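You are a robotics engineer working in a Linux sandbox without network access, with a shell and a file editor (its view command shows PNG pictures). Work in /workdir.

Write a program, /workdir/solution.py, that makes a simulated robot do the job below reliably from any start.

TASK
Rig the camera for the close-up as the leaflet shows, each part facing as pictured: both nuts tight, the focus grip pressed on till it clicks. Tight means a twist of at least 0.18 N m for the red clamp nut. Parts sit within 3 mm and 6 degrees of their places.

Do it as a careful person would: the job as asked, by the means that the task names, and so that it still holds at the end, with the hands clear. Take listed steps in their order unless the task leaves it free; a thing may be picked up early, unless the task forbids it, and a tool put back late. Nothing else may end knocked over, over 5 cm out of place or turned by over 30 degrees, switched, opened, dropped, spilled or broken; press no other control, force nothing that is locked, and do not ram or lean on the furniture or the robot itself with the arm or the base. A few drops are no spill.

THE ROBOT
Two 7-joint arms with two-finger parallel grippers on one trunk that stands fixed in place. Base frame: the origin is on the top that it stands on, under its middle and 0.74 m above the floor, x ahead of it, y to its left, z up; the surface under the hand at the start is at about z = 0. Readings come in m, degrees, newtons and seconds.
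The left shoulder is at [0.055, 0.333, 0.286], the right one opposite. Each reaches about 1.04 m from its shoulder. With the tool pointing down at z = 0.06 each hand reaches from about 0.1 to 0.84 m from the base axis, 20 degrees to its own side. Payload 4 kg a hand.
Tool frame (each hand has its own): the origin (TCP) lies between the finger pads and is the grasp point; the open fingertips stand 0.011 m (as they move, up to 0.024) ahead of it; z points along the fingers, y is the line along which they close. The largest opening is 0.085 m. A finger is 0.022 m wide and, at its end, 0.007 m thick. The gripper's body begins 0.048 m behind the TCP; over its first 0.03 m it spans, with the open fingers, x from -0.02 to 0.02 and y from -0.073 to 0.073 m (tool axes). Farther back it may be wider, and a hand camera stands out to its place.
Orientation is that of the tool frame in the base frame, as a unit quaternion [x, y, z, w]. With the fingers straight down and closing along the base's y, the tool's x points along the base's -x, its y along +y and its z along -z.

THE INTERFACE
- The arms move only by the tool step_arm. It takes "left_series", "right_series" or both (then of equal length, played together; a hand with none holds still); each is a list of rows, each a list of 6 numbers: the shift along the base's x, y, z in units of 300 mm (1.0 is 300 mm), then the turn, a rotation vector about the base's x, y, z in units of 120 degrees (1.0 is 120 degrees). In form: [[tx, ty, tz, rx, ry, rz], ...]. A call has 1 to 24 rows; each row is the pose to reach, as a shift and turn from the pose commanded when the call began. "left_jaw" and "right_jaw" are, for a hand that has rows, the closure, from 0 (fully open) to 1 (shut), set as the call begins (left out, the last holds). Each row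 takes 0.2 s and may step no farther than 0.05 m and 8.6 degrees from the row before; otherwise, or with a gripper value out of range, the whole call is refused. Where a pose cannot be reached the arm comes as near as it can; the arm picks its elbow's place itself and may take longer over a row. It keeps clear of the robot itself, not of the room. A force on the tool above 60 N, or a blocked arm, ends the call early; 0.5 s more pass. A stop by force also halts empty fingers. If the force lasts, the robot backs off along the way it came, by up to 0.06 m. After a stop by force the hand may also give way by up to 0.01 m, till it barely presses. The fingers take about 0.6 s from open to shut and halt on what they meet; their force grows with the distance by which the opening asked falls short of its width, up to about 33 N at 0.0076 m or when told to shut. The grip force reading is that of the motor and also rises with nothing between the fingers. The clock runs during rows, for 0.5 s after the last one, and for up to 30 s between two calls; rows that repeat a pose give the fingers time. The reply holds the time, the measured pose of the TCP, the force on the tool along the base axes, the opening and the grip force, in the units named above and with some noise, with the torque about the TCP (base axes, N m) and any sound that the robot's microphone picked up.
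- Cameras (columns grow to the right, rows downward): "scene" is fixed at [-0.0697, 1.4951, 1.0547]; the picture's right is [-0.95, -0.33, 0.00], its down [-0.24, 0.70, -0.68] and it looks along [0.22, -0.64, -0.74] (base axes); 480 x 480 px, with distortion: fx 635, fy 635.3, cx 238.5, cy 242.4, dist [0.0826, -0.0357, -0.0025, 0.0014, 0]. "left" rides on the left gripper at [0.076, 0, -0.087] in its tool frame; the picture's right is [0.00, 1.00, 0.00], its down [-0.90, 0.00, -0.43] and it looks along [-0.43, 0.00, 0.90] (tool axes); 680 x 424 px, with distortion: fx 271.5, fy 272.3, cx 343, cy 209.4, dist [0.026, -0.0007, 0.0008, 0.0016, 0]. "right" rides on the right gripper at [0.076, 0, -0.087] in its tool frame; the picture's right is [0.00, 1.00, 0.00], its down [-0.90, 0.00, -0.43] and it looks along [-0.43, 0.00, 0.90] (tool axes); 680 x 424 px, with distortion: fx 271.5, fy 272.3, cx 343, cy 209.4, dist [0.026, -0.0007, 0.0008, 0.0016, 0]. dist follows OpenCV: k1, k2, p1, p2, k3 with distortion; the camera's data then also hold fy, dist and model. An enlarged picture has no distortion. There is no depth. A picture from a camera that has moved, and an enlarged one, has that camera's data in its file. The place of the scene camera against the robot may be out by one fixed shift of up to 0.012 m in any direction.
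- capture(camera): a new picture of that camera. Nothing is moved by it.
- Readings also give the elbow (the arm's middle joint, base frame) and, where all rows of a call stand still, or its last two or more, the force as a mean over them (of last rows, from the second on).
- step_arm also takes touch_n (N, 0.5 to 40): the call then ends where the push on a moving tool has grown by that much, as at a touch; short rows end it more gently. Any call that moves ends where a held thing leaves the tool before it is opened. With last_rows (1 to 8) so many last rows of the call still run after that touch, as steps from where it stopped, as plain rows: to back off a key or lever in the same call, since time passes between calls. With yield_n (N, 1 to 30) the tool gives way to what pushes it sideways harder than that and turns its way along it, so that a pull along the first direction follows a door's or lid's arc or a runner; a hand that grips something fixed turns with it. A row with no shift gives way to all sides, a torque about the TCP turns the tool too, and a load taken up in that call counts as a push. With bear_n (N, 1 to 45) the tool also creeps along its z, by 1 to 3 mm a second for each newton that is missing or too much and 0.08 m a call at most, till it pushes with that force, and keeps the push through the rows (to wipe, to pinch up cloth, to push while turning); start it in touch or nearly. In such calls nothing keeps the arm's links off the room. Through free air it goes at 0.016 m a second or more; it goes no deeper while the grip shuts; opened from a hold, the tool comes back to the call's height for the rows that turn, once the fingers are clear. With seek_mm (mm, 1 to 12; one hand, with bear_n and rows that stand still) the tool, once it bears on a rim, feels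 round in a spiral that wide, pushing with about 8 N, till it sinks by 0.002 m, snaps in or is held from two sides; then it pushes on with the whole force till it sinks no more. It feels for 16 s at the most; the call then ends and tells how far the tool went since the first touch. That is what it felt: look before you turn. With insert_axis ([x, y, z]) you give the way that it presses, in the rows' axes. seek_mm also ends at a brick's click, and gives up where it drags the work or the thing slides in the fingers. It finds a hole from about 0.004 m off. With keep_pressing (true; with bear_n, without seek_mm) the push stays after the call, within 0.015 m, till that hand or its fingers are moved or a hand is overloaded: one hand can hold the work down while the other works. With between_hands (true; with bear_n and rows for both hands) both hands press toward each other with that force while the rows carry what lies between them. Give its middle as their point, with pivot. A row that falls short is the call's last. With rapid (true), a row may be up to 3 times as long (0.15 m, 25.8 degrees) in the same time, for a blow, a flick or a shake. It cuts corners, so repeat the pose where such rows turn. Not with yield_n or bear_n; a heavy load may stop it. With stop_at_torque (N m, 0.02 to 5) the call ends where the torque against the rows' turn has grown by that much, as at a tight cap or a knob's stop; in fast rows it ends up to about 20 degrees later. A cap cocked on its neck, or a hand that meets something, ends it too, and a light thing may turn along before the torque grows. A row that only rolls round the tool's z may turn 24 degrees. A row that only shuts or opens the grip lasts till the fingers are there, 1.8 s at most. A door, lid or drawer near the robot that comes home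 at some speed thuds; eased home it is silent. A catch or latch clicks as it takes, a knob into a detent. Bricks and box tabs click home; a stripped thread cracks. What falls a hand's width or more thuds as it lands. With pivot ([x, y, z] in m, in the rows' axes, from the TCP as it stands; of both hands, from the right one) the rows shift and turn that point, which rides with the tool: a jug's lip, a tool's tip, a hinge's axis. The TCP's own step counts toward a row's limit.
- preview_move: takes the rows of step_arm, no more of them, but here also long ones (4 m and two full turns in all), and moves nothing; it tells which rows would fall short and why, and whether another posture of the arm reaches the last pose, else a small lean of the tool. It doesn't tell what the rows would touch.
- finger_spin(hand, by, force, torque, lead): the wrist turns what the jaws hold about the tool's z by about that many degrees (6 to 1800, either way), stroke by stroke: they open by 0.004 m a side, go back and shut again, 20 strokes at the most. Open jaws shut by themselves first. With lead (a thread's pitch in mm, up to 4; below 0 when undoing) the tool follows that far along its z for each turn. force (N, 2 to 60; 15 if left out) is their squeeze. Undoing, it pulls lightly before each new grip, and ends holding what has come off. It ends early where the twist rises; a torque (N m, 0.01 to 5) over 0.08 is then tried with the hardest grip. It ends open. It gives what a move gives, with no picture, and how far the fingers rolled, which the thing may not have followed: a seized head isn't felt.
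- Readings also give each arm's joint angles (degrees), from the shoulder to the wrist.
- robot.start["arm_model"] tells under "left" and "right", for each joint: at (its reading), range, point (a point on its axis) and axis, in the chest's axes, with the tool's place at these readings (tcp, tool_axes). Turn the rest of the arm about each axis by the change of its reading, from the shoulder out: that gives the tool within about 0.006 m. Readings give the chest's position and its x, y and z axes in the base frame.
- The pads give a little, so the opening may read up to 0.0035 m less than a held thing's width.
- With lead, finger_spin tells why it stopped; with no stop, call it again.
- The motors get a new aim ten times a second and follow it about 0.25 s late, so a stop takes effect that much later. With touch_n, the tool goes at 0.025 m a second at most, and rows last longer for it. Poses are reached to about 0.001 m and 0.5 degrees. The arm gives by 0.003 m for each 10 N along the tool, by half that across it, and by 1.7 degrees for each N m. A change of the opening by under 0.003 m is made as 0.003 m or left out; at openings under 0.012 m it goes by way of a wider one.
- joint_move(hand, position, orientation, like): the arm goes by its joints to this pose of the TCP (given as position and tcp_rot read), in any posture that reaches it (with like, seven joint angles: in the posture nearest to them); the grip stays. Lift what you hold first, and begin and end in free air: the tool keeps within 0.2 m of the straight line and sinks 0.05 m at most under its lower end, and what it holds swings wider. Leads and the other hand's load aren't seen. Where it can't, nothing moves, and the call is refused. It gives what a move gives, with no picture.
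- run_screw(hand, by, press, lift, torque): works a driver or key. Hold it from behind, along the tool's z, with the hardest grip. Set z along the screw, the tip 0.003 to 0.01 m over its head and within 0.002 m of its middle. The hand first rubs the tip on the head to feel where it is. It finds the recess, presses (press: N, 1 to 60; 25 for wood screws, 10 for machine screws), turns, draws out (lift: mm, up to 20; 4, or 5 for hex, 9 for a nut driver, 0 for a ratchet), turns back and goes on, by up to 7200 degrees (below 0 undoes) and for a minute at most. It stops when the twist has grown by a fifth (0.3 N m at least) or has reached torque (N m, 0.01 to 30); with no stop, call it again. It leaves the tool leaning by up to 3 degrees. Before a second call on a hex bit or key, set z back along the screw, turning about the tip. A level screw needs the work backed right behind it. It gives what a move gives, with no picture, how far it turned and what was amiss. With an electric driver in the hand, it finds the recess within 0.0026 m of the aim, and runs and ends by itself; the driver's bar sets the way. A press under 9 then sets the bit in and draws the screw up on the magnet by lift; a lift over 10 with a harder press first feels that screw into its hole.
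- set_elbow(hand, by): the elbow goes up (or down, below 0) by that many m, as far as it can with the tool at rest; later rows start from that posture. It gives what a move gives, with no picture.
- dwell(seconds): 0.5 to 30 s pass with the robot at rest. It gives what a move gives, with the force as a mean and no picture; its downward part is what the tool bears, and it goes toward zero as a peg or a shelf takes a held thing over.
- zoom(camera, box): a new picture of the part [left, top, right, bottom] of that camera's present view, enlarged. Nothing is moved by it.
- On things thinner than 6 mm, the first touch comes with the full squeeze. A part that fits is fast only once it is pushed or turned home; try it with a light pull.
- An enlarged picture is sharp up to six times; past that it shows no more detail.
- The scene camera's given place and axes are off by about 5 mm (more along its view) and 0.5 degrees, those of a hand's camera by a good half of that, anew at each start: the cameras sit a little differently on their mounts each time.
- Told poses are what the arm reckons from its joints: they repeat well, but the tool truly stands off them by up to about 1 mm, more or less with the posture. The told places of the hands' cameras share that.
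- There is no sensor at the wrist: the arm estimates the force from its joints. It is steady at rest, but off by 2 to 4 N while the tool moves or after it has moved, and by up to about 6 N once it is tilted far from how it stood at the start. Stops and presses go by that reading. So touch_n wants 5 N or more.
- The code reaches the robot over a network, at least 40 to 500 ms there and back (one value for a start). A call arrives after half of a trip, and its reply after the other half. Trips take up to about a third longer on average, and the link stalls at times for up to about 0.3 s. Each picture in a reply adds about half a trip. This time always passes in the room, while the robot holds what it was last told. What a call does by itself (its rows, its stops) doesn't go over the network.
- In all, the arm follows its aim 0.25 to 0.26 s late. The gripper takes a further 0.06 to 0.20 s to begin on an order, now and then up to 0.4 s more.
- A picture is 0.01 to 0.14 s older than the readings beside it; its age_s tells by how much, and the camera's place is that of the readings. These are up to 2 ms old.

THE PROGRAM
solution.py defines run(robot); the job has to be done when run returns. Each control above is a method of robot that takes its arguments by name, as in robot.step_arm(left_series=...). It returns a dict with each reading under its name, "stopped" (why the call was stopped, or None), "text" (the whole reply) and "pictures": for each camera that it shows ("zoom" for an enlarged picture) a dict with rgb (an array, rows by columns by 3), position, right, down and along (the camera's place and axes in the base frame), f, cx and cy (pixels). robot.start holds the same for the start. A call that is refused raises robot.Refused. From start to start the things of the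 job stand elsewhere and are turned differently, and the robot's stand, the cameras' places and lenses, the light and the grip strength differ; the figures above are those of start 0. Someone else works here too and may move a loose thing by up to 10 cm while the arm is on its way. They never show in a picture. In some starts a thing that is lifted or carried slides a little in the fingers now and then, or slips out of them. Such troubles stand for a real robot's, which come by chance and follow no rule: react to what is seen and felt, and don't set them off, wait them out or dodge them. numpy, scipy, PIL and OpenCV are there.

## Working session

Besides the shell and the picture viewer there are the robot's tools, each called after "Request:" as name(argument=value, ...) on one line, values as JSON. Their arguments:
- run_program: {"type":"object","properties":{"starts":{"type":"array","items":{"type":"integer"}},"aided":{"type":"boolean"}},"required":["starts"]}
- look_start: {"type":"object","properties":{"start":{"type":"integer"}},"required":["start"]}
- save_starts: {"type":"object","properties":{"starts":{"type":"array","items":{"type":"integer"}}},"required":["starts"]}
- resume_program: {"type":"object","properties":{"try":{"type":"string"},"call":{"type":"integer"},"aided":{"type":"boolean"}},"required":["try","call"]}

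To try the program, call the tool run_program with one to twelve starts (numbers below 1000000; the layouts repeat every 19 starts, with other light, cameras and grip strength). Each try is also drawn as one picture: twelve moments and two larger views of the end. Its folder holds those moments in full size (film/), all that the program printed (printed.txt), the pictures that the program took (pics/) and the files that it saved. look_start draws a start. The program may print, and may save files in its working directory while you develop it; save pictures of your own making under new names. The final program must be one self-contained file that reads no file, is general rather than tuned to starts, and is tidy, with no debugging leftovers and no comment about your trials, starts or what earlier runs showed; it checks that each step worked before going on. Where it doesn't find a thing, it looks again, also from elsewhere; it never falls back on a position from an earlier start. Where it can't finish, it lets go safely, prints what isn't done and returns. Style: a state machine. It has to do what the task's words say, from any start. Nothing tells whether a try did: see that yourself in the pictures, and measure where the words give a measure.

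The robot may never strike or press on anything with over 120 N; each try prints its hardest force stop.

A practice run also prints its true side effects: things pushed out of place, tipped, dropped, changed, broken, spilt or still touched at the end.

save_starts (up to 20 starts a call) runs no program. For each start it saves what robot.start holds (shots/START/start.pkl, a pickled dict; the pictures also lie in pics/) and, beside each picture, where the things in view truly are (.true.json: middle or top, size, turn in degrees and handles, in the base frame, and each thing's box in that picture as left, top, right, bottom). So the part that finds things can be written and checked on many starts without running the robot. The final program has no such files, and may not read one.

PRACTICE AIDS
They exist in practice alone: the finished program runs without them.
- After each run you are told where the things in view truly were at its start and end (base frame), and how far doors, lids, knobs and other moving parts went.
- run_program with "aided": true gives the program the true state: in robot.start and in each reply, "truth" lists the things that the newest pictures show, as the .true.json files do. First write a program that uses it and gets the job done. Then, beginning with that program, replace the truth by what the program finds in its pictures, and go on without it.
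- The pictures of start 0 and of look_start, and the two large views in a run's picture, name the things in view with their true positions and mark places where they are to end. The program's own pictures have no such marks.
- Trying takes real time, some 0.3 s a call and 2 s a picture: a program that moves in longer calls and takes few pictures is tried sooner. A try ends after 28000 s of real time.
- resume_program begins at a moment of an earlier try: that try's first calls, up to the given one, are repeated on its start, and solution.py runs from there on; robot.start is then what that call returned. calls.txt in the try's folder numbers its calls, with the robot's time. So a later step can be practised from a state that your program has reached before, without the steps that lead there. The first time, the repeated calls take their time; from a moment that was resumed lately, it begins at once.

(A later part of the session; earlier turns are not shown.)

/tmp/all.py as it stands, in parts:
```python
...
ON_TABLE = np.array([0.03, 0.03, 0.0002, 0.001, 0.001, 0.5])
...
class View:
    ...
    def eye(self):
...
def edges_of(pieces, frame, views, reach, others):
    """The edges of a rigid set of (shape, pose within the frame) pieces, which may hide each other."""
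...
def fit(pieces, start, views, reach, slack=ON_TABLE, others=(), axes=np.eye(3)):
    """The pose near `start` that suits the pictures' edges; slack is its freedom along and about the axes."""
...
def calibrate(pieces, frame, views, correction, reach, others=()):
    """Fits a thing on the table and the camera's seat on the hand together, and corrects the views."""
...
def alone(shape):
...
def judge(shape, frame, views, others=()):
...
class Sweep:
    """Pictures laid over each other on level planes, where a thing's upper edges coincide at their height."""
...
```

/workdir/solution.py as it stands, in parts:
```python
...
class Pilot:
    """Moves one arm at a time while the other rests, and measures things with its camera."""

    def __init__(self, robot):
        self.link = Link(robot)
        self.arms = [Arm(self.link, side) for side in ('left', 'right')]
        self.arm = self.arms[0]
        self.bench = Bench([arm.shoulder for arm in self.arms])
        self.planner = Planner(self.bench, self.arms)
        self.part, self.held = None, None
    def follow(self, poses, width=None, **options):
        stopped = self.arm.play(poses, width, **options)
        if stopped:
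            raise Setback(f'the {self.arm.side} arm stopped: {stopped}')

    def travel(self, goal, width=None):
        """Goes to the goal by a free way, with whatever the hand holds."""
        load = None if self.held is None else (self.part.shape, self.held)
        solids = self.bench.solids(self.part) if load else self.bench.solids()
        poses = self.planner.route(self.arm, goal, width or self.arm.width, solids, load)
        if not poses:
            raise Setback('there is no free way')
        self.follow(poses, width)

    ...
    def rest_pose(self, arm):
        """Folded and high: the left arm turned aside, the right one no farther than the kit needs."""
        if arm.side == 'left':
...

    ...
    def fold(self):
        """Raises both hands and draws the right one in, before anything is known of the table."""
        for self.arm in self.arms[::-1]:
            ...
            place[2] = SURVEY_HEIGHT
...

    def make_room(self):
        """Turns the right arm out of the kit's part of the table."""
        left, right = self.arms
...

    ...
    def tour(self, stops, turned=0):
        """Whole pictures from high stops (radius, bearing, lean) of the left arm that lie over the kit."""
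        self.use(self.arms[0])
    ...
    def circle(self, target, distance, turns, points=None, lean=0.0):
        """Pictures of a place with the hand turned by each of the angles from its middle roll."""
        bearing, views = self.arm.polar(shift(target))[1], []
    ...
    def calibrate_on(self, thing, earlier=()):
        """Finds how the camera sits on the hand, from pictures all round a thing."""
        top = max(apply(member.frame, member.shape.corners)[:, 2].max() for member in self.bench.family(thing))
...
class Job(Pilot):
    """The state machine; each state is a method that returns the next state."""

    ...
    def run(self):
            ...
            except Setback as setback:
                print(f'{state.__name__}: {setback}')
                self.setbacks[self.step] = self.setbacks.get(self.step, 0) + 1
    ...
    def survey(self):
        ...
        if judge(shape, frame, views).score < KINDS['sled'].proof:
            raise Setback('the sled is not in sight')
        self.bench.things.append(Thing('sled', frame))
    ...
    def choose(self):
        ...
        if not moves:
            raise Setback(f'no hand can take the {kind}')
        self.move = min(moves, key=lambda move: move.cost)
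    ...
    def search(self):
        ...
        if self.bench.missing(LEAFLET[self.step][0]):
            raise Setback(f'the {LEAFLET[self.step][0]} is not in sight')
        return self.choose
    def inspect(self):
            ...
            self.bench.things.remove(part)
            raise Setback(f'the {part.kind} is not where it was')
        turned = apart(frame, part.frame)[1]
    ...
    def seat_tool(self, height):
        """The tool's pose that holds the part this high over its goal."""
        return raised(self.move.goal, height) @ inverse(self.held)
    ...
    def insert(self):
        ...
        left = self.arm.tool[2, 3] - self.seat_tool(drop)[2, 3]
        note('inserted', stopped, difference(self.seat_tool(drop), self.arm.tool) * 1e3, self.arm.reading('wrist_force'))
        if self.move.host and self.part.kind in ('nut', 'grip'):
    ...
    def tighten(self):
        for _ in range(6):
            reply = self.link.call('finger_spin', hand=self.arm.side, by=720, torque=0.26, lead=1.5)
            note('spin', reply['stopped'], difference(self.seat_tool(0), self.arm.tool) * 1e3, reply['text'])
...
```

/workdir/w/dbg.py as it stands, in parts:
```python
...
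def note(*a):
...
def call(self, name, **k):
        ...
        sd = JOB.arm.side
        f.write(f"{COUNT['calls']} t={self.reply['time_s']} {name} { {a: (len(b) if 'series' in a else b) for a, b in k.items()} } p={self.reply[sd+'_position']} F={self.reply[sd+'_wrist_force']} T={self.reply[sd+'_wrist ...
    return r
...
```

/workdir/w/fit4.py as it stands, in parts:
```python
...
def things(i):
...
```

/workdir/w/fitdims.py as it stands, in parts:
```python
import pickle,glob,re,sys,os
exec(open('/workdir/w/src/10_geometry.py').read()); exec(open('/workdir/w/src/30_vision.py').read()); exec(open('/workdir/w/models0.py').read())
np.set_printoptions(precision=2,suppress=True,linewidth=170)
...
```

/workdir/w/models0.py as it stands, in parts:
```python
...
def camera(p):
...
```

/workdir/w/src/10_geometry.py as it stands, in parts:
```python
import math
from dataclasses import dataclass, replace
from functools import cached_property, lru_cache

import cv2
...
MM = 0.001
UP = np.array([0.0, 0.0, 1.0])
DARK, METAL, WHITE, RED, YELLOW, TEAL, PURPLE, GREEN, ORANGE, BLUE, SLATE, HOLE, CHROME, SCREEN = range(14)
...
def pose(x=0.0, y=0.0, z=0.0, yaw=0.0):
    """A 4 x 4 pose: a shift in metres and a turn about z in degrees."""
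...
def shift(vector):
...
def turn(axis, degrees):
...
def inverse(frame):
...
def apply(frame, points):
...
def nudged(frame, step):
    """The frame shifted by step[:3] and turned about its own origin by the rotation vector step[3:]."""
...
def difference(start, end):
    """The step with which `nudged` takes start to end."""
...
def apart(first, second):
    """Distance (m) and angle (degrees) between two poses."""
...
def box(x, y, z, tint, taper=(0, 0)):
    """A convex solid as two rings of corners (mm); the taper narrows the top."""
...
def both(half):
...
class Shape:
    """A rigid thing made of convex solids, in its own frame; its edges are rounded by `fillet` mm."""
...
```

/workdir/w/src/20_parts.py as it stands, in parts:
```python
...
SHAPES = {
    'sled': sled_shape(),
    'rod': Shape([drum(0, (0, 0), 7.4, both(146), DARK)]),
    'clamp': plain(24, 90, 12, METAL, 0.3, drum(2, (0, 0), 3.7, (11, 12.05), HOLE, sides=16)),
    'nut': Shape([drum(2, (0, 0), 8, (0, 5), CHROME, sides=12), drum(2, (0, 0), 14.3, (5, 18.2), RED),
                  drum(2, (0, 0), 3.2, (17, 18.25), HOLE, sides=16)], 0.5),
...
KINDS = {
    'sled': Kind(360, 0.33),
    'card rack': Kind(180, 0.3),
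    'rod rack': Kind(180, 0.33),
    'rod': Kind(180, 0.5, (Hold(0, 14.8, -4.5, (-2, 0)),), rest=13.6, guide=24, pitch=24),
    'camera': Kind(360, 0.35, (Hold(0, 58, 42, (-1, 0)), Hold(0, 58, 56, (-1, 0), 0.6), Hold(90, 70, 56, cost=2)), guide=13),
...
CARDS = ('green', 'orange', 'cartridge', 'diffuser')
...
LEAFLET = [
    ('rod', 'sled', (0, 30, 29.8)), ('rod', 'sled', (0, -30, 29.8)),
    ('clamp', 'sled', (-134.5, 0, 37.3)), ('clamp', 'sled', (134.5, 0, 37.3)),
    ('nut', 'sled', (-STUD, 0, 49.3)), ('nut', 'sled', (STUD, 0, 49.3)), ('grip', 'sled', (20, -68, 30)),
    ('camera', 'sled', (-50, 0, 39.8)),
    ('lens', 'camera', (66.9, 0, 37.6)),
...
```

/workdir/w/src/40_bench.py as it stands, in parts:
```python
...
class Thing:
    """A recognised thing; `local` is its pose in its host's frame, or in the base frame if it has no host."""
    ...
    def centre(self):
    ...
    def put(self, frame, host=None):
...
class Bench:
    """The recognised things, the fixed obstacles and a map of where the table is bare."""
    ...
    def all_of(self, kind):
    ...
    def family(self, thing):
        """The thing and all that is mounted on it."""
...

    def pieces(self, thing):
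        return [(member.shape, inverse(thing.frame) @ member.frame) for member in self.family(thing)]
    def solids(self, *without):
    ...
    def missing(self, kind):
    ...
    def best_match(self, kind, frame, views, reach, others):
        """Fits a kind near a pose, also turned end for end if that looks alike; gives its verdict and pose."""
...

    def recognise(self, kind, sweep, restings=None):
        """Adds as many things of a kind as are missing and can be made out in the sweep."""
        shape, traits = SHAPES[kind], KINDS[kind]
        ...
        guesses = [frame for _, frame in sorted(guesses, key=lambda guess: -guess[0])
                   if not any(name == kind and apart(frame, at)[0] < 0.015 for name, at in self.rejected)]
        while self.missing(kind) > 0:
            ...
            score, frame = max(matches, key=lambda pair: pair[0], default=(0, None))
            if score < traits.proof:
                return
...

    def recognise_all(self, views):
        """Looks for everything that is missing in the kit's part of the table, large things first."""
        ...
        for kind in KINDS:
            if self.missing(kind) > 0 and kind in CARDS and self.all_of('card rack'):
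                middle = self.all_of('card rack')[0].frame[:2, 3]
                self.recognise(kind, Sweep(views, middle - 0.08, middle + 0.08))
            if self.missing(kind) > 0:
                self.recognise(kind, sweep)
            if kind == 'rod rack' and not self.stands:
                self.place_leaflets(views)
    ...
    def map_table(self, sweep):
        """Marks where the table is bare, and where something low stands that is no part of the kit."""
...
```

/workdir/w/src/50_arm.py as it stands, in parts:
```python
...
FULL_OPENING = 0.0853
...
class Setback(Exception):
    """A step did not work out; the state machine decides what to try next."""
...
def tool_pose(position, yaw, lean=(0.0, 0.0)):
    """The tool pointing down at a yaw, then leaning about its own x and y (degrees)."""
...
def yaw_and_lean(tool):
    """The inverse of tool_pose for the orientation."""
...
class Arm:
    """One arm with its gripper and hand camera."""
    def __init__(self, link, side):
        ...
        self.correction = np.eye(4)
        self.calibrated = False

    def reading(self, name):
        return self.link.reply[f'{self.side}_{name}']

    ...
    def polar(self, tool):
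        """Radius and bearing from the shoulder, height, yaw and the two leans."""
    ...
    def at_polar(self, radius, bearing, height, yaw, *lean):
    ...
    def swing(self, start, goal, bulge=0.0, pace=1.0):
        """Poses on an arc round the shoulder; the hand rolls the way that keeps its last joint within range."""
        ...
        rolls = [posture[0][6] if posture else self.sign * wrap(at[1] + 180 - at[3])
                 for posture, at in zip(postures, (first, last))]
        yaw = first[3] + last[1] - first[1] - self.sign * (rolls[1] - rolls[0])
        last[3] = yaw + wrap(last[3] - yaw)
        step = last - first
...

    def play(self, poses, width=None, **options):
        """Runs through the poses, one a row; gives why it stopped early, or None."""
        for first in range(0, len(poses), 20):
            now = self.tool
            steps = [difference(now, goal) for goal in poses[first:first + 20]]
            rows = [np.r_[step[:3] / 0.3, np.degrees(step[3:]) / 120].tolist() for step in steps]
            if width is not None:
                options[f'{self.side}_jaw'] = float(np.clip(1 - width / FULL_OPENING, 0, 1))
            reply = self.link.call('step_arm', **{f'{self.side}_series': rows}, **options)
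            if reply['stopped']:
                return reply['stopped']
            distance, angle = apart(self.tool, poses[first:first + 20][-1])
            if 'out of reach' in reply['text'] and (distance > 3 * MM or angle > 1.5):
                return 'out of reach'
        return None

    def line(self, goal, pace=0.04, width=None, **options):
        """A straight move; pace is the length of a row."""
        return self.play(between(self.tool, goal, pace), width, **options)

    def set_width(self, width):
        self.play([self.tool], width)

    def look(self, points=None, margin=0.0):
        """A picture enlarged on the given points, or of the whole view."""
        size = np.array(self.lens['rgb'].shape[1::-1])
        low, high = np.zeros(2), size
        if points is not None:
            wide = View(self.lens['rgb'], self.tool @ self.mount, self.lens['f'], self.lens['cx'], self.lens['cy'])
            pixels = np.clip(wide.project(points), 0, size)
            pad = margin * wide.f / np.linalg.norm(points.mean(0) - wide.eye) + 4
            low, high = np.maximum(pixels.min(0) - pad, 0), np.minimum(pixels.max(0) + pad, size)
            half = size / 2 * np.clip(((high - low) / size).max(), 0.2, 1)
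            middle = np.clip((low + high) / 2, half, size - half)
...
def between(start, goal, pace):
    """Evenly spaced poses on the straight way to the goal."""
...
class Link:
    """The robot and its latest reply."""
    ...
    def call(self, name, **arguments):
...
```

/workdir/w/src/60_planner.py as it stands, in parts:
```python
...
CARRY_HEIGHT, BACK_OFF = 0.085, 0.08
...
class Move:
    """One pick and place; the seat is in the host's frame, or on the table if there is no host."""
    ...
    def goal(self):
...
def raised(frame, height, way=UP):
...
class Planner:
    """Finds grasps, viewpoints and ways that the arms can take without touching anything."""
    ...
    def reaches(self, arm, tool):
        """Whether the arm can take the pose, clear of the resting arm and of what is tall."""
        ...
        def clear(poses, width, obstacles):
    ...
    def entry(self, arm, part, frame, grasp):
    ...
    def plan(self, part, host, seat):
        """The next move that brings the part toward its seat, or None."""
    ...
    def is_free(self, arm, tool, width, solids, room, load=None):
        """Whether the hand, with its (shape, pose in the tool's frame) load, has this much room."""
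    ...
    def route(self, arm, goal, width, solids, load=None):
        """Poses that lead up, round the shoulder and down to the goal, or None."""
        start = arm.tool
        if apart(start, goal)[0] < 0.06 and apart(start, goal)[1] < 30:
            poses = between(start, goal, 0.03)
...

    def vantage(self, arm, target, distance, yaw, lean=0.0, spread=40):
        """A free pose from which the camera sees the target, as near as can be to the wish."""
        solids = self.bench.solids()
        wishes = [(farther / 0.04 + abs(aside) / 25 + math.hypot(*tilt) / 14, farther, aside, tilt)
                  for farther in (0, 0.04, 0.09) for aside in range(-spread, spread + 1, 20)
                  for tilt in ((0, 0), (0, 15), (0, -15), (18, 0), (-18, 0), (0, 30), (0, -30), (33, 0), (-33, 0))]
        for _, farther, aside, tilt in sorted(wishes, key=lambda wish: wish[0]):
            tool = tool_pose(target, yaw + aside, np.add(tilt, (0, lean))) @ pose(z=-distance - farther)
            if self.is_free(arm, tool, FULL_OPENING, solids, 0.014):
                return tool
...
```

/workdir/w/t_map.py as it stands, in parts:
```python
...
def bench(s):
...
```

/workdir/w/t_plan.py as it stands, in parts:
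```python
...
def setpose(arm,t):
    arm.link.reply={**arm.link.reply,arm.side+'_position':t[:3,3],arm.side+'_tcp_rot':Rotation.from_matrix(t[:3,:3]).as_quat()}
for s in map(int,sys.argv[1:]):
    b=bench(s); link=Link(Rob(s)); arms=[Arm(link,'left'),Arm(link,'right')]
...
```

View /workdir/w/a.png

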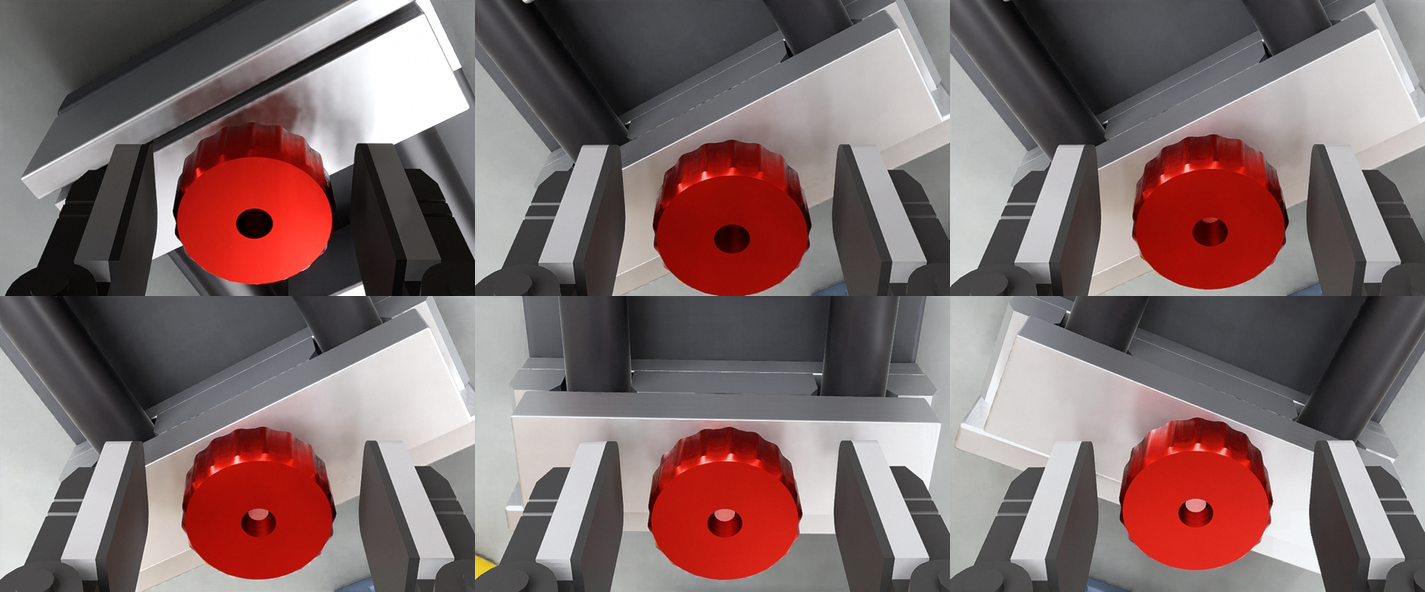

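```bash
cd /workdir; cp -r w/src w/src_v1; python3 - <<'EOF'
import re
p='w/src/50_arm.py'; s=open(p).read()
s=s.replace("""        self.calibrated = False

""","""        self.calibrated = False
        self.aim, self.samples = self.tool, 1

""")
s=s.replace("""                 for posture, at in zip(postures, (first, last))]
        yaw =""","""                 for posture, at in zip(postures, (first, last))]
        rolls[0] += 360 * round((self.reading('joint angles')[6] - rolls[0]) / 360)
        yaw =""")
a=s.index("    def play(self"); b=s.index("    def look(self")
s=s[:a]+'''    def play(self, poses, width=None, **options):
        """Runs through the poses, one a row; gives why it stopped early, or None."""
        if width is not None:
            options[f'{self.side}_jaw'] = float(np.clip(1 - width / FULL_OPENING, 0, 1))
        for first in range(0, len(poses), 20):
            batch = poses[first:first + 20]
            steps = [difference(self.aim, goal) for goal in batch]
            rows = [np.r_[step[:3] / 0.3, np.degrees(step[3:]) / 120].tolist() for step in steps]
            reply = self.link.call('step_arm', **{f'{self.side}_series': rows}, **options)
            distance, angle = apart(self.tool, batch[-1])
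            if reply['stopped'] or distance > 3 * MM or angle > 1.5:
                self.forget_aim()
                if reply['stopped'] or distance > 6 * MM or angle > 4:
                    return reply['stopped'] or 'it fell short'
            else:
                self.samples += 1
                self.aim = nudged(batch[-1], difference(batch[-1], self.tool) * max(1 / self.samples, 0.15))
        return None

    def forget_aim(self):
        """Rows count from the commanded pose; after a stop the measured pose is all that is known of it."""
        self.aim, self.samples = self.tool, 1

    def set_width(self, width):
        return self.play([self.aim], width)

    def raise_elbow(self):
        posture = self.posture(self.tool)
        sag = posture[1][2] - self.reading('elbow')[2] if posture else 0.0
        if sag > 0.07:
            self.link.call('set_elbow', hand=self.side, by=float(sag))

'''+s[b:]
open(p,'w').write(s)

p='w/src/40_bench.py'; s=open(p).read()
s=s.replace('''    def recognise(self, kind, sweep, restings=None):
        """Adds as many things of a kind as are missing and can be made out in the sweep."""''','''    def recognise(self, kind, sweep, strictness=1.0, restings=None):
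        """Adds as many things of a kind as are missing and can be made out in the sweep."""''')
s=s.replace("if not any(name == kind and apart(frame, at)[0] < 0.015 for name, at in self.rejected)]",
            "if sum(name == kind and apart(frame, at)[0] < 0.015 for name, at in self.rejected) < 2]")
s=s.replace("if score < traits.proof:","if score < traits.proof * strictness:")
s=s.replace("def recognise_all(self, views):","def recognise_all(self, views, strictness=1.0):")
s=s.replace("self.recognise(kind, Sweep(views, middle - 0.08, middle + 0.08))","self.recognise(kind, Sweep(views, middle - 0.08, middle + 0.08), strictness)")
s=s.replace("                self.recognise(kind, sweep)\n","                self.recognise(kind, sweep, strictness)\n")
open(p,'w').write(s)
EOF
cat > w/src/70_pilot.py <<'EOF'


# ---------------------------------------------------------------- moving and measuring

SURVEY_HEIGHT = 0.36
FIRST_STOPS = ((0.3, 60, 0), (0.55, 35, 12), (0.3, 10, 0), (0.55, -2, 12), (0.3, -35, 0))
MORE_STOPS = ((0.56, -35, 15), (0.68, -55, 25), (0.45, -68, 0), (0.53, 70, 12), (0.3, 100, 0))
TOUCH = 7.0


def slack(x, y, z, *degrees):
    """How freely a fit may shift (mm) and turn a thing."""
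    return np.r_[np.array([x, y, z]) * MM, np.radians(degrees)]


ASSEMBLY_SLACK = slack(1.5, 1.5, 0.5, 0.15, 0.15, 0.6)
HOST_SLACK = slack(0.3, 0.3, 0.1, 0.2, 0.2, 0.4)
SEATED_SLACK = slack(0.8, 0.8, 3, 1.5, 1.5, 1.5)
PERCHED_SLACK = slack(4, 4, 10, 6, 6, 6)
GRIPPED_SLACK = slack(2, 0.5, 0.4, 0.3, 0.7, 0.5)
CARRIED_SLACK = slack(2, 0.3, 2, 0.3, 3, 0.4)


class Pilot:
    """Moves one arm at a time while the other rests, and measures things with its camera."""

    def __init__(self, robot):
        self.link = Link(robot)
        self.arms = [Arm(self.link, side) for side in ('left', 'right')]
        self.arm = self.arms[0]
        self.bench = Bench([arm.shoulder for arm in self.arms])
        self.planner = Planner(self.bench, self.arms)
        self.part, self.held = None, None

    def load(self):
        """The held part's shape and its pose in the tool's frame, or None."""
        return None if self.held is None else (self.part.shape, self.held)

    def obstacles(self, *without):
        return self.bench.solids(*without, *([] if self.held is None else [self.part]))

    def follow(self, poses, width=None, **options):
        stopped = self.arm.play(poses, width, **options)
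        if stopped:
            raise Setback(f'the {self.arm.side} arm stopped: {stopped}')

    def line(self, goal, pace=0.03, width=None, **options):
        """A straight move; pace is the length of a row."""
        self.follow(between(self.arm.aim, goal, pace), width, **options)

    def travel(self, goal, opening=FULL_OPENING):
        """Goes to the goal by a free way, with the part that the hand holds or else at this opening."""
        opening = opening if self.held is None else None
        poses = self.planner.route(self.arm, goal, opening or self.arm.width, self.obstacles(), self.load())
        if not poses:
            raise Setback('there is no free way')
        self.follow(poses, opening)
        self.arm.raise_elbow()

    def rest_pose(self, arm):
        """Folded and high: the left arm turned aside, the right one no farther than the kit needs."""
        if arm.side == 'left':
            return arm.at_polar(0.3, 100, SURVEY_HEIGHT, 280)
        aside = self.bench.sled.frame[1, 3] - 0.62 - arm.shoulder[1]
        bearing = math.degrees(math.asin(np.clip(aside / 0.27, -0.87, 0.77)))
        return arm.at_polar(0.27, bearing, SURVEY_HEIGHT, bearing + 180)

    def park(self):
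        self.travel(self.planner.rests[self.arm])

    def use(self, arm):
        if arm is not self.arm:
            self.park()
            self.arm = arm

    def fold(self):
        """Raises both hands and draws the right one in, before anything is known of the table."""
        for self.arm in self.arms[::-1]:
            place = self.arm.polar(self.arm.tool)
            place[2] = SURVEY_HEIGHT
            self.line(self.arm.at_polar(*place), 0.04, FULL_OPENING)
            if self.arm.side == 'right':
                self.line(self.arm.at_polar(0.27, *place[1:]), 0.04)
            self.planner.rests[self.arm] = self.arm.tool

    def make_room(self):
        """Turns the right arm out of the kit's part of the table."""
        left, right = self.arms
        self.arm = right
        self.follow(right.swing(right.tool, self.rest_pose(right)))
        self.arm = left
        self.planner.rests = {arm: self.rest_pose(arm) for arm in self.arms}

    def look(self, points=None, margin=0.012):
        view = self.arm.look(points, margin)
        view.blockers += self.bench.robot
        return view

    def look_at(self, thing, margin=0.012):
        return self.look(apply(thing.frame, thing.shape.corners), margin)

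    def look_at_load(self, *more):
        points = apply(self.arm.tool @ self.held, self.part.shape.corners)
        return self.look(np.vstack([np.clip(points, *(self.arm.tool[:3, 3] + side for side in both(0.09))), *more]))

    def hide_load(self, view):
        """The view with the held part counted among what blocks it."""
        if self.held is not None:
            view.blockers.append((self.part.shape, self.arm.tool @ self.held))
        return view

    def look_across(self, thing, tool, margin):
        """A picture of the thing with the hand turned a quarter from this pose, as a list of one or none."""
        roll = (self.arm.posture(tool) or [np.zeros(7)])[0][6] * self.arm.sign
        side = self.planner.vantage(self.arm, thing.centre, 0.11, yaw_and_lean(tool)[0] + math.copysign(90, roll),
                                    self.obstacles())
        if side is None:
            return []
        self.travel(side)
        return [self.look_at(thing, margin)]

    def tour(self, stops, turned=0):
        """Whole pictures from high stops (radius, bearing, lean) of the left arm that lie over the kit."""
        self.use(self.arms[0])
        views = []
        for radius, bearing, lean in stops:
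            tool = self.arm.at_polar(radius, bearing, SURVEY_HEIGHT + 0.01, bearing + 180 + turned, 0, lean)
            over_kit = all(-0.4 < tool[1, 3] - sled.frame[1, 3] < 0.5 for sled in self.bench.all_of('sled'))
            if over_kit and self.planner.reaches(self.arm, tool):
                self.travel(tool)
                views.append(self.look())
        return views

    def circle(self, target, distance, turns, points=None):
        """Pictures of a place with the hand turned by each of the angles from its middle roll."""
        bearing, views = self.arm.polar(shift(target))[1], []
        for angle in turns:
            tool = self.planner.vantage(self.arm, target, distance, bearing + 180 + angle, self.obstacles(), self.load())
            if tool is not None:
                self.travel(tool)
                views.append(self.hide_load(self.look(points)))
        return views

    def calibrate_on(self, thing, earlier=()):
        """Finds how the camera sits on the hand, from pictures all round a thing."""
        height = self.bench.top_of(thing) - thing.centre[2]
        points = thing.centre + np.clip(apply(thing.frame, thing.shape.corners) - thing.centre, -0.08, 0.08)
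        views = self.circle(thing.centre, height + 0.06, (-135, -45, 45, 135), points)
        views += self.circle(thing.centre, height + 0.17, (90, -90), points)
        if len(views) >= 3:
            frame, self.arm.correction = calibrate(
                self.bench.pieces(thing), thing.frame, views + list(earlier), self.arm.correction, 8 * MM,
                self.obstacles(*self.bench.family(thing)))
            thing.put(frame, thing.host)
            self.arm.calibrated = thing is self.bench.sled

    def refit(self, thing, views, reach, freedom, *without):
        """Fits a thing with all that is mounted on it; gives its pose and the share of its edges that were found."""
        members = [member for member in self.bench.family(thing) if member not in without]
        pieces = [(member.shape, inverse(thing.frame) @ member.frame) for member in members]
        others = self.obstacles(*members)
        frame = fit(pieces, thing.frame, views, reach, freedom, others)
        found = edges_of(pieces, frame, views, MM, others)
        return frame, np.concatenate([edges.matched for edges in found]).mean() if found else 0.0

    def measure_sled(self, views, reach, *without):
        """Follows the sled where it has shifted a little; tells whether it was made out."""
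        sled = self.bench.sled
        frame, share = self.refit(sled, views, reach, ASSEMBLY_SLACK, *without)
        note('sled', share, difference(sled.frame, frame) * 1e3)
        if share > 0.4:
            sled.put(frame)
        return share > 0.4

    def find_sled(self):
        """Looks for the sled round the place where it last stood."""
        sled = self.bench.sled
        before, middle = sled.frame, sled.frame[:2, 3]
        views = self.circle(sled.centre, self.bench.top_of(sled) + 0.15, (-80, 0, 80))
        guesses = Sweep(views, middle - 0.14, middle + 0.14, 0.17).search(sled.shape, np.eye(4), 360, 3)
        matches = []
        for guess in [before] + [frame for _, frame in guesses]:
            sled.put(guess)
            matches.append(self.refit(sled, views, 8 * MM, ON_TABLE))
        frame, share = max(matches, key=lambda match: match[1])
        note('find sled', share, difference(before, frame) * 1e3)
        sled.put(frame if share > 0.35 else before)
        if share <= 0.35:
            raise Setback('the sled is not in sight')

    def measure_load(self, view, start, reach, freedom):
        """Fits the held part from a pose in the tool's frame; gives such a pose and the verdict on it."""
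        tool, shape, others = self.arm.tool, self.part.shape, self.obstacles()
        frame = fit(alone(shape), tool @ start, [view], reach, freedom, others, tool[:3, :3])
        return inverse(tool) @ frame, judge(shape, frame, [view], others)

    def track_load(self, view):
        """Notices where the held part has slid in the fingers."""
        before = judge(self.part.shape, self.arm.tool @ self.held, [view], self.obstacles())
        slides = [np.eye(4), pose(z=5 * MM), pose(x=4 * MM), pose(x=-4 * MM), turn((0, 1, 0), 8), turn((0, 1, 0), -8)]
        fits = [self.measure_load(view, slide @ self.held, 4 * MM, CARRIED_SLACK) for slide in slides]
        held, verdict = max(fits, key=lambda pair: pair[1].score)
        note('load', before, verdict, (held[:3, 3] - self.held[:3, 3]) * 1e3, np.degrees(difference(self.held, held)[3:]))
        if verdict.edges > before.edges + 0.12 and verdict.score > before.score:
            self.held = held
EOF
cat > w/src/80_job.py <<'EOF'


# ---------------------------------------------------------------- the job

HOSTS = {host for _, host, _ in LEAFLET}
SURROUNDS = Shape([box(both(45), both(45), (-15, 20), DARK)]).corners
FEELERS = ((0, 0), (0, 0), (0.9, 0), (-0.9, 0), (0, 0.9), (0, -0.9), (1.2, 1.2), (-1.2, -1.2), (1.2, -1.2), (-1.2, 1.2))
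NUT_TORQUE, NUT_PITCH = 0.3, 1.0
PATIENCE = 8


class Job(Pilot):
    """The state machine; each state is a method that returns the next state."""

    def __init__(self, robot):
        super().__init__(robot)
        self.fitted = {}
        self.step, self.move, self.origin = None, None, None
        self.last_seen, self.searches = None, 0
        self.setbacks = Counter()
        self.attempts = 0

    def run(self):
        state = self.survey
        while state:
            try:
                state = state()
            except Setback as setback:
                print(f'{state.__name__}: {setback}')
                self.setbacks[self.step] += 1
                state = self.recover if self.setbacks[self.step] < PATIENCE else self.finish

    def survey(self):
        """Finds the sled and the kit, and how the left camera sits on its hand."""
        self.fold()
        views = self.tour(FIRST_STOPS, 40 * self.setbacks[None])
        shape = SHAPES['sled']
        guess = Sweep(views, (0.2, -0.1), (0.5, 0.8), 0.17).search(shape, np.eye(4), 360, 1)[0][1]
        frame, self.arm.correction = calibrate(alone(shape), guess, views, self.arm.correction, 8 * MM)
        if judge(shape, frame, views).score < KINDS['sled'].proof:
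            raise Setback('the sled is not in sight')
        self.bench.things = [Thing('sled', frame)]
        self.make_room()
        views += self.tour(MORE_STOPS)
        self.travel(tool_pose((frame[0, 3] + 0.05, frame[1, 3], SURVEY_HEIGHT), 180, (0, 30)))
        views.append(self.look())
        self.calibrate_on(self.bench.sled, views)
        self.bench.map_table(self.bench.recognise_all(views))
        return self.search if any(self.bench.missing(kind) for kind, _, _ in LEAFLET) else self.choose

    def search(self):
        """Looks for what is missing: round where it was last seen, or else over the whole table."""
        if self.last_seen is not None:
            kind, place = self.last_seen
            self.last_seen = None
            views = self.circle(place * [1, 1, 0], 0.2, (-110, 0, 110))
            self.bench.recognise(kind, Sweep(views, place - 0.15, place + 0.15, 0.16))
            note('searched near', kind, self.bench.missing(kind))
            return self.choose
        self.searches += 1
        views = self.tour(FIRST_STOPS + MORE_STOPS, 70 * (-1) ** self.searches)
        for rack in self.bench.all_of('card rack') if any(self.bench.missing(kind) for kind in CARDS) else ():
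            views += self.circle(rack.centre, 0.16, (-110, 0, 110), apply(rack.frame, rack.shape.corners * 1.5))
        self.bench.recognise_all(views, 0.8)
        note('searched', [kind for kind in KINDS if self.bench.missing(kind)])
        if self.step is not None and self.bench.missing(LEAFLET[self.step][0]):
            raise Setback(f'the {LEAFLET[self.step][0]} is not in sight')
        return self.choose

    def choose(self):
        """Plans the next move toward the leaflet's first open step."""
        self.step = next((step for step in range(len(LEAFLET)) if step not in self.fitted), None)
        if self.step is None:
            return self.finish
        kind, host, place = LEAFLET[self.step]
        parts = [part for part in self.bench.all_of(kind) if part not in self.fitted.values()]
        if not parts or self.last_seen is not None:
            return self.search
        host, seat = self.bench.all_of(host)[0], shift(np.array(place) * MM)
        parts = [part for part in parts if part.host] or parts
        moves = [move for move in (self.planner.plan(part, host, seat) for part in parts) if move]
        if not moves:
            self.planner.failed.clear()
            self.lose(parts[0])
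            raise Setback(f'no hand can take the {kind}')
        self.move = min(moves, key=lambda move: move.cost)
        self.part = self.move.part
        self.use(self.move.arm)
        if not self.arm.calibrated:
            self.calibrate_on(self.bench.sled if self.move.host else self.part)
        return self.inspect

    def lose(self, part, place=None):
        self.bench.things.remove(part)
        self.last_seen = part.kind, part.centre if place is None else place

    def inspect(self):
        """Measures the part closely, just before taking it."""
        move, part = self.move, self.part
        hover = raised(part.frame @ move.grasp.tool, BACK_OFF, move.entry.way)
        views = self.look_across(part, hover, 0.02) if KINDS[part.kind].period else []
        self.travel(hover, move.entry.opening)
        views.append(self.look_at(part, 0.02))
        verdict, frame = self.bench.best_match(part.kind, part.frame, views, 8 * MM, self.obstacles(part))
        latest = judge(part.shape, frame, views[-1:], self.obstacles(part))
        note('inspect', verdict, latest, apart(frame, part.frame), frame[:3, 3] * 1e3)
        if verdict.score < 0.3 or latest.score < 0.2:
            self.bench.rejected.append((part.kind, part.frame))
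            self.lose(part)
            print(f'the {part.kind} is not where it was')
            return self.search
        turned = apart(frame, part.frame)[1]
        part.put(frame, part.host)
        move.entry = self.planner.entry(self.arm, part, frame, move.grasp)
        return self.grasp if move.entry and turned < 30 else self.choose

    def grasp(self):
        """Closes the fingers on the part and lifts it clear."""
        move, arm, part = self.move, self.arm, self.part
        tool = part.frame @ move.grasp.tool
        self.origin = Move(arm, part, move.grasp, None, None, part.frame, move.entry, 0.0)
        self.line(raised(tool, BACK_OFF - 0.01, move.entry.way), width=move.entry.opening)
        stopped = arm.play(between(arm.aim, tool, 0.005), touch_n=TOUCH)
        if stopped and apart(arm.tool, tool)[0] > 2 * MM:
            self.planner.failed.append((arm, move.grasp, part.frame))
            raise Setback(f'the fingers met something on their way to the {part.kind}')
        arm.set_width(0)
        note('gripped', stopped, arm.width, arm.reading('grip_force'), difference(tool, arm.tool) * 1e3)
        if not self.is_gripped():
            raise Setback(f'the fingers did not close on the {part.kind}')
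        self.held = inverse(move.grasp.tool)
        held, verdict = self.measure_load(self.look_at_load(), self.held, 3 * MM, GRIPPED_SLACK)
        note('in hand', verdict, (held[:3, 3] - self.held[:3, 3]) * 1e3, np.degrees(difference(self.held, held)[3:]))
        self.held = held
        top = raised(arm.aim, move.entry.straight)
        self.follow(between(arm.aim, top, 0.008) + between(top, raised(top, BACK_OFF / 2, move.entry.way), 0.02))
        return self.carry

    def is_gripped(self):
        width = self.move.grasp.width
        return max(width - 4.5 * MM, 1.5 * MM) < self.arm.width < width + 2.5 * MM

    def seat_tool(self, height):
        """The tool's pose that holds the part this high over its goal."""
        return raised(self.move.goal, height) @ inverse(self.held)

    def mouth(self):
        """How high over its goal the part meets its guides."""
        return KINDS[self.part.kind].guide * MM if self.move.host else self.move.exit.straight - 6 * MM

    def carry(self):
        """Brings the part high over its goal and makes sure of the sled and of the part's seat in the hand."""
        move, shape = self.move, self.part.shape
        low = self.mouth() + 0.02
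        over = self.bench.top_of(self.bench.sled, self.part) + 0.015 - move.goal[2, 3] - shape.low[2]
        self.travel(self.seat_tool(over if over > low and self.planner.reaches(self.arm, self.seat_tool(over)) else low))
        if not self.is_gripped():
            raise Setback(f'the {self.part.kind} has left the hand')
        self.track_load(self.look_at_load())
        if move.host and not self.measure_sled([self.hide_load(self.look(apply(move.goal, SURROUNDS * 1.8)))], 5 * MM):
            self.find_sled()
            self.replan()
            self.travel(self.seat_tool(low))
        self.line(self.seat_tool(low), 0.02)
        self.attempts = 0
        return self.align

    def replan(self):
        """Finds anew how the held part goes onto a host that has moved."""
        move = self.move
        fittings = self.planner.fittings(self.part, move.host, move.seat, (self.arm, move.grasp))
        if not fittings:
            self.move = self.origin
        else:
            self.move = fittings[0]

    def align(self):
        """Measures the held part and its seat in one picture, just above the guides."""
        move = self.move
        self.line(self.seat_tool(self.mouth() + 0.006), 0.005, touch_n=TOUCH)
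        view = self.look_at_load(apply(raised(move.goal, self.mouth() / 2), SURROUNDS))
        self.track_load(view)
        if move.host:
            if not self.measure_sled([self.hide_load(view)], 2.5 * MM):
                raise Setback('the sled is not where it was')
            if move.host.host:
                frame, share = self.refit(move.host, [view], 1.5 * MM, HOST_SLACK)
                note('host', share, difference(move.host.frame, frame) * 1e3)
                move.host.put(frame, move.host.host)
        return self.insert

    def insert(self):
        """Lowers the part into its guides, feeling round for them where it meets their rim."""
        kind, mouth = self.part.kind, self.mouth()
        drop = KINDS[kind].drop * MM if self.move.host else 0.0
        aside = self.move.goal[:3, :2] @ FEELERS[self.attempts] * MM
        above, entered = (raised(self.seat_tool(height), 1, aside) for height in (mouth + 0.004, max(mouth - 0.005, drop)))
        self.line(above, 0.01)
        poses = between(above, entered, 0.0015) + between(entered, self.seat_tool(drop), 0.003)
        stopped = self.arm.play(poses, touch_n=TOUCH)
        height = self.arm.tool[2, 3] - self.seat_tool(0)[2, 3]
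        note('inserted', self.attempts, stopped, difference(self.seat_tool(drop), self.arm.tool) * 1e3, self.arm.reading('wrist_force'))
        if not self.is_gripped():
            raise Setback(f'the {kind} has left the hand')
        if height < max(mouth - 0.005, drop + 0.002):
            if not self.move.host:
                return self.release
            if kind in ('nut', 'grip'):
                return self.tighten if kind == 'nut' else self.press
            if height > drop + 0.004:
                stopped = self.arm.play(between(self.arm.aim, self.seat_tool(drop), 0.002), touch_n=2 * TOUCH)
                note('pushed', stopped, difference(self.seat_tool(drop), self.arm.tool) * 1e3)
            return self.release
        self.attempts += 1
        self.line(raised(self.arm.aim, 0.006), 0.01)
        if self.attempts == len(FEELERS):
            raise Setback(f'the {kind} does not go in')
        return self.align if self.attempts % 3 == 1 else self.insert

    def tighten(self):
        """Runs the nut down, centring the hand between turns, till the twist has stopped it twice running."""
        arm, stops = self.arm, 0
        place = (self.move.goal @ self.move.grasp.tool)[:3, 3] - UP * 2.5 * MM
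        self.part.put(self.move.goal, self.move.host)
        self.held = None
        for _ in range(9):
            arm.set_width(0.042)
            self.line(tool_pose(place, yaw_and_lean(arm.tool)[0]), 0.01)
            reply = self.link.call('finger_spin', hand=arm.side, by=120 if stops else 720, torque=NUT_TORQUE, lead=NUT_PITCH)
            arm.forget_aim()
            note('spin', (arm.tool[:3, 3] - place) * 1e3, reply['text'])
            stops = stops + 1 if 'twist' in (reply['stopped'] or '') else 0
            if stops == 2:
                self.move.exit.opening = 0.044
                return self.release
        raise Setback('the nut does not come tight')

    def press(self):
        """Presses the focus grip on till it is heard to snap in."""
        self.arm.play(between(self.arm.aim, self.seat_tool(-0.014), 0.001), touch_n=32)
        heard = self.link.reply['text']
        note('pressed', difference(self.seat_tool(0), self.arm.tool) * 1e3, heard)
        self.line(self.seat_tool(0), 0.005)
        if 'snap' not in heard and 'click' not in heard:
            raise Setback('the focus grip did not click')
        return self.release

    def release(self):
        """Opens the fingers and backs off."""
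        move = self.move
        self.arm.set_width(move.exit.opening)
        self.part.put(move.goal, move.host)
        self.held = None
        self.line(raised(self.arm.aim, BACK_OFF, move.exit.way), 0.015)
        return self.verify if move.host else self.choose

    def verify(self):
        """Looks whether the part sits on its seat; if not, it will be taken again from where it is."""
        part, move = self.part, self.move
        views = [self.look_at(part, 0.04)]
        if part.kind in HOSTS or part.kind == 'rod':
            views += self.look_across(part, self.arm.tool, 0.04)
        self.measure_sled(views, 3 * MM, part)
        frame = fit(alone(part.shape), move.goal, views, 4 * MM, SEATED_SLACK, self.obstacles(part))
        verdict = judge(part.shape, frame, views, self.obstacles(part))
        note('verify', verdict, (inverse(move.goal) @ frame)[:3, 3] * 1e3, np.degrees(difference(move.goal, frame)[3:]))
        if part.kind in HOSTS:
            part.put(frame, move.host)
        self.fitted[self.step] = part
        return self.choose

    def recover(self):
        """Gets the hand clear after a setback, and takes up the work again."""
        arm = self.arm
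        arm.forget_aim()
        if not self.bench.stands:
            return self.survey
        if self.held is not None and self.is_gripped():
            self.line(raised(arm.aim, max(self.seat_tool(self.mouth() + 0.02)[2, 3] - arm.aim[2, 3], 0.005)), 0.008)
            if self.move is not self.origin and self.setbacks[self.step] % 2 == 0:
                self.planner.failed.append((arm, self.move.grasp, self.origin.seat))
                self.move = self.origin
            return self.carry
        if self.held is not None:
            self.lose(self.part, arm.tool[:3, 3])
            self.held = None
        arm.set_width(min(arm.width + 0.012, FULL_OPENING))
        if arm.tool[2, 3] < 0.25:
            self.line(raised(arm.aim, 0.06, -arm.tool[:3, 2]), 0.015)
        return self.choose

    def finish(self):
        """Leaves the hands clear and tells what is not done."""
        undone = [LEAFLET[step][0] for step in range(len(LEAFLET)) if step not in self.fitted]
        print('not fitted: ' + ', '.join(undone) if undone else 'the camera is rigged')
        with suppress(Setback):
            self.park()
        return None


def run(robot):
    Job(robot).run()
EOF
python3 - <<'EOF'
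p='/workdir/w/src/10_geometry.py'; s=open(p).read()
s=s.replace("import math\nfrom dataclasses","import math\nfrom collections import Counter\nfrom contextlib import suppress\nfrom dataclasses")
open(p,'w').write(s)
p='/workdir/w/src/40_bench.py'; s=open(p).read()
s=s.replace('''    def pieces(self, thing):''','''    def top_of(self, thing, *without):
        return max(apply(member.frame, member.shape.corners)[:, 2].max()
                   for member in self.family(thing) if member not in without)

    def pieces(self, thing):''')
open(p,'w').write(s)
p='/workdir/w/src/60_planner.py'; s=open(p).read()
s=s.replace("def vantage(self, arm, target, distance, yaw, lean=0.0, spread=40):","def vantage(self, arm, target, distance, yaw, solids, load=None):")
s=s.replace("        solids = self.bench.solids()\n        wishes","        wishes")
s=s.replace("range(-spread, spread + 1, 20)","range(-40, 41, 20)").replace("np.add(tilt, (0, lean))","tilt")
s=s.replace("if self.is_free(arm, tool, FULL_OPENING, solids, 0.014):","if self.is_free(arm, tool, FULL_OPENING, solids, 0.014, load):")
s=s.replace("        start = arm.tool\n","        start = arm.aim\n")
open(p,'w').write(s)
p='/workdir/w/t_plan.py'; s=open(p).read()
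s=s.replace("Rotation.from_matrix(t[:3,:3]).as_quat()}\n","Rotation.from_matrix(t[:3,:3]).as_quat(),arm.side+'_joint angles':(arm.posture(t) or [np.zeros(7)])[0]}; arm.aim=t\n")
open(p,'w').write(s)
EOF
python3 w/t_map.py 3 11 4 0 10 16; python3 w/t_plan.py 3 11 4 16
```

```text
3 24s rod:l p0 w15 c1.7 q94 | clamp:NOPLAN(4) | clamp:NOPLAN(8) | grip:l STAGE p-24 w31 c3.4 q-1 | lens:r p12 w48 c1.0 q53 | bar:l STAGE p-24 w26 c3.4 q5
11 31s rod:l p0 w15 c1.0 q-99 | nut:l STAGE p-12 w29 c3.3 q-6 | nut:NOPLAN(288) | lens:l p-24 w48 c1.5 q-1 | bar:l STAGE p-24 w26 c4.3 q-22 | microphone:r STAGE p-24 w24 c3.8 q94 | floodlight:l p0 w54 c0.0 q-12 NOROUTE1 NOROUTE2
4 30s nut:r p0 w29 c0.9 q92 | lens:r p12 w48 c1.0 q13 | floodlight:l p-24 w37 c2.9 q-88 NOROUTE2
16 32s clamp:l STAGE p-24 w24 c3.6 q-0 | nut:l STAGE p-12 w29 c3.2 q-9 | bar:r STAGE p36 w26 c6.0 q-146 NOROUTE2
```

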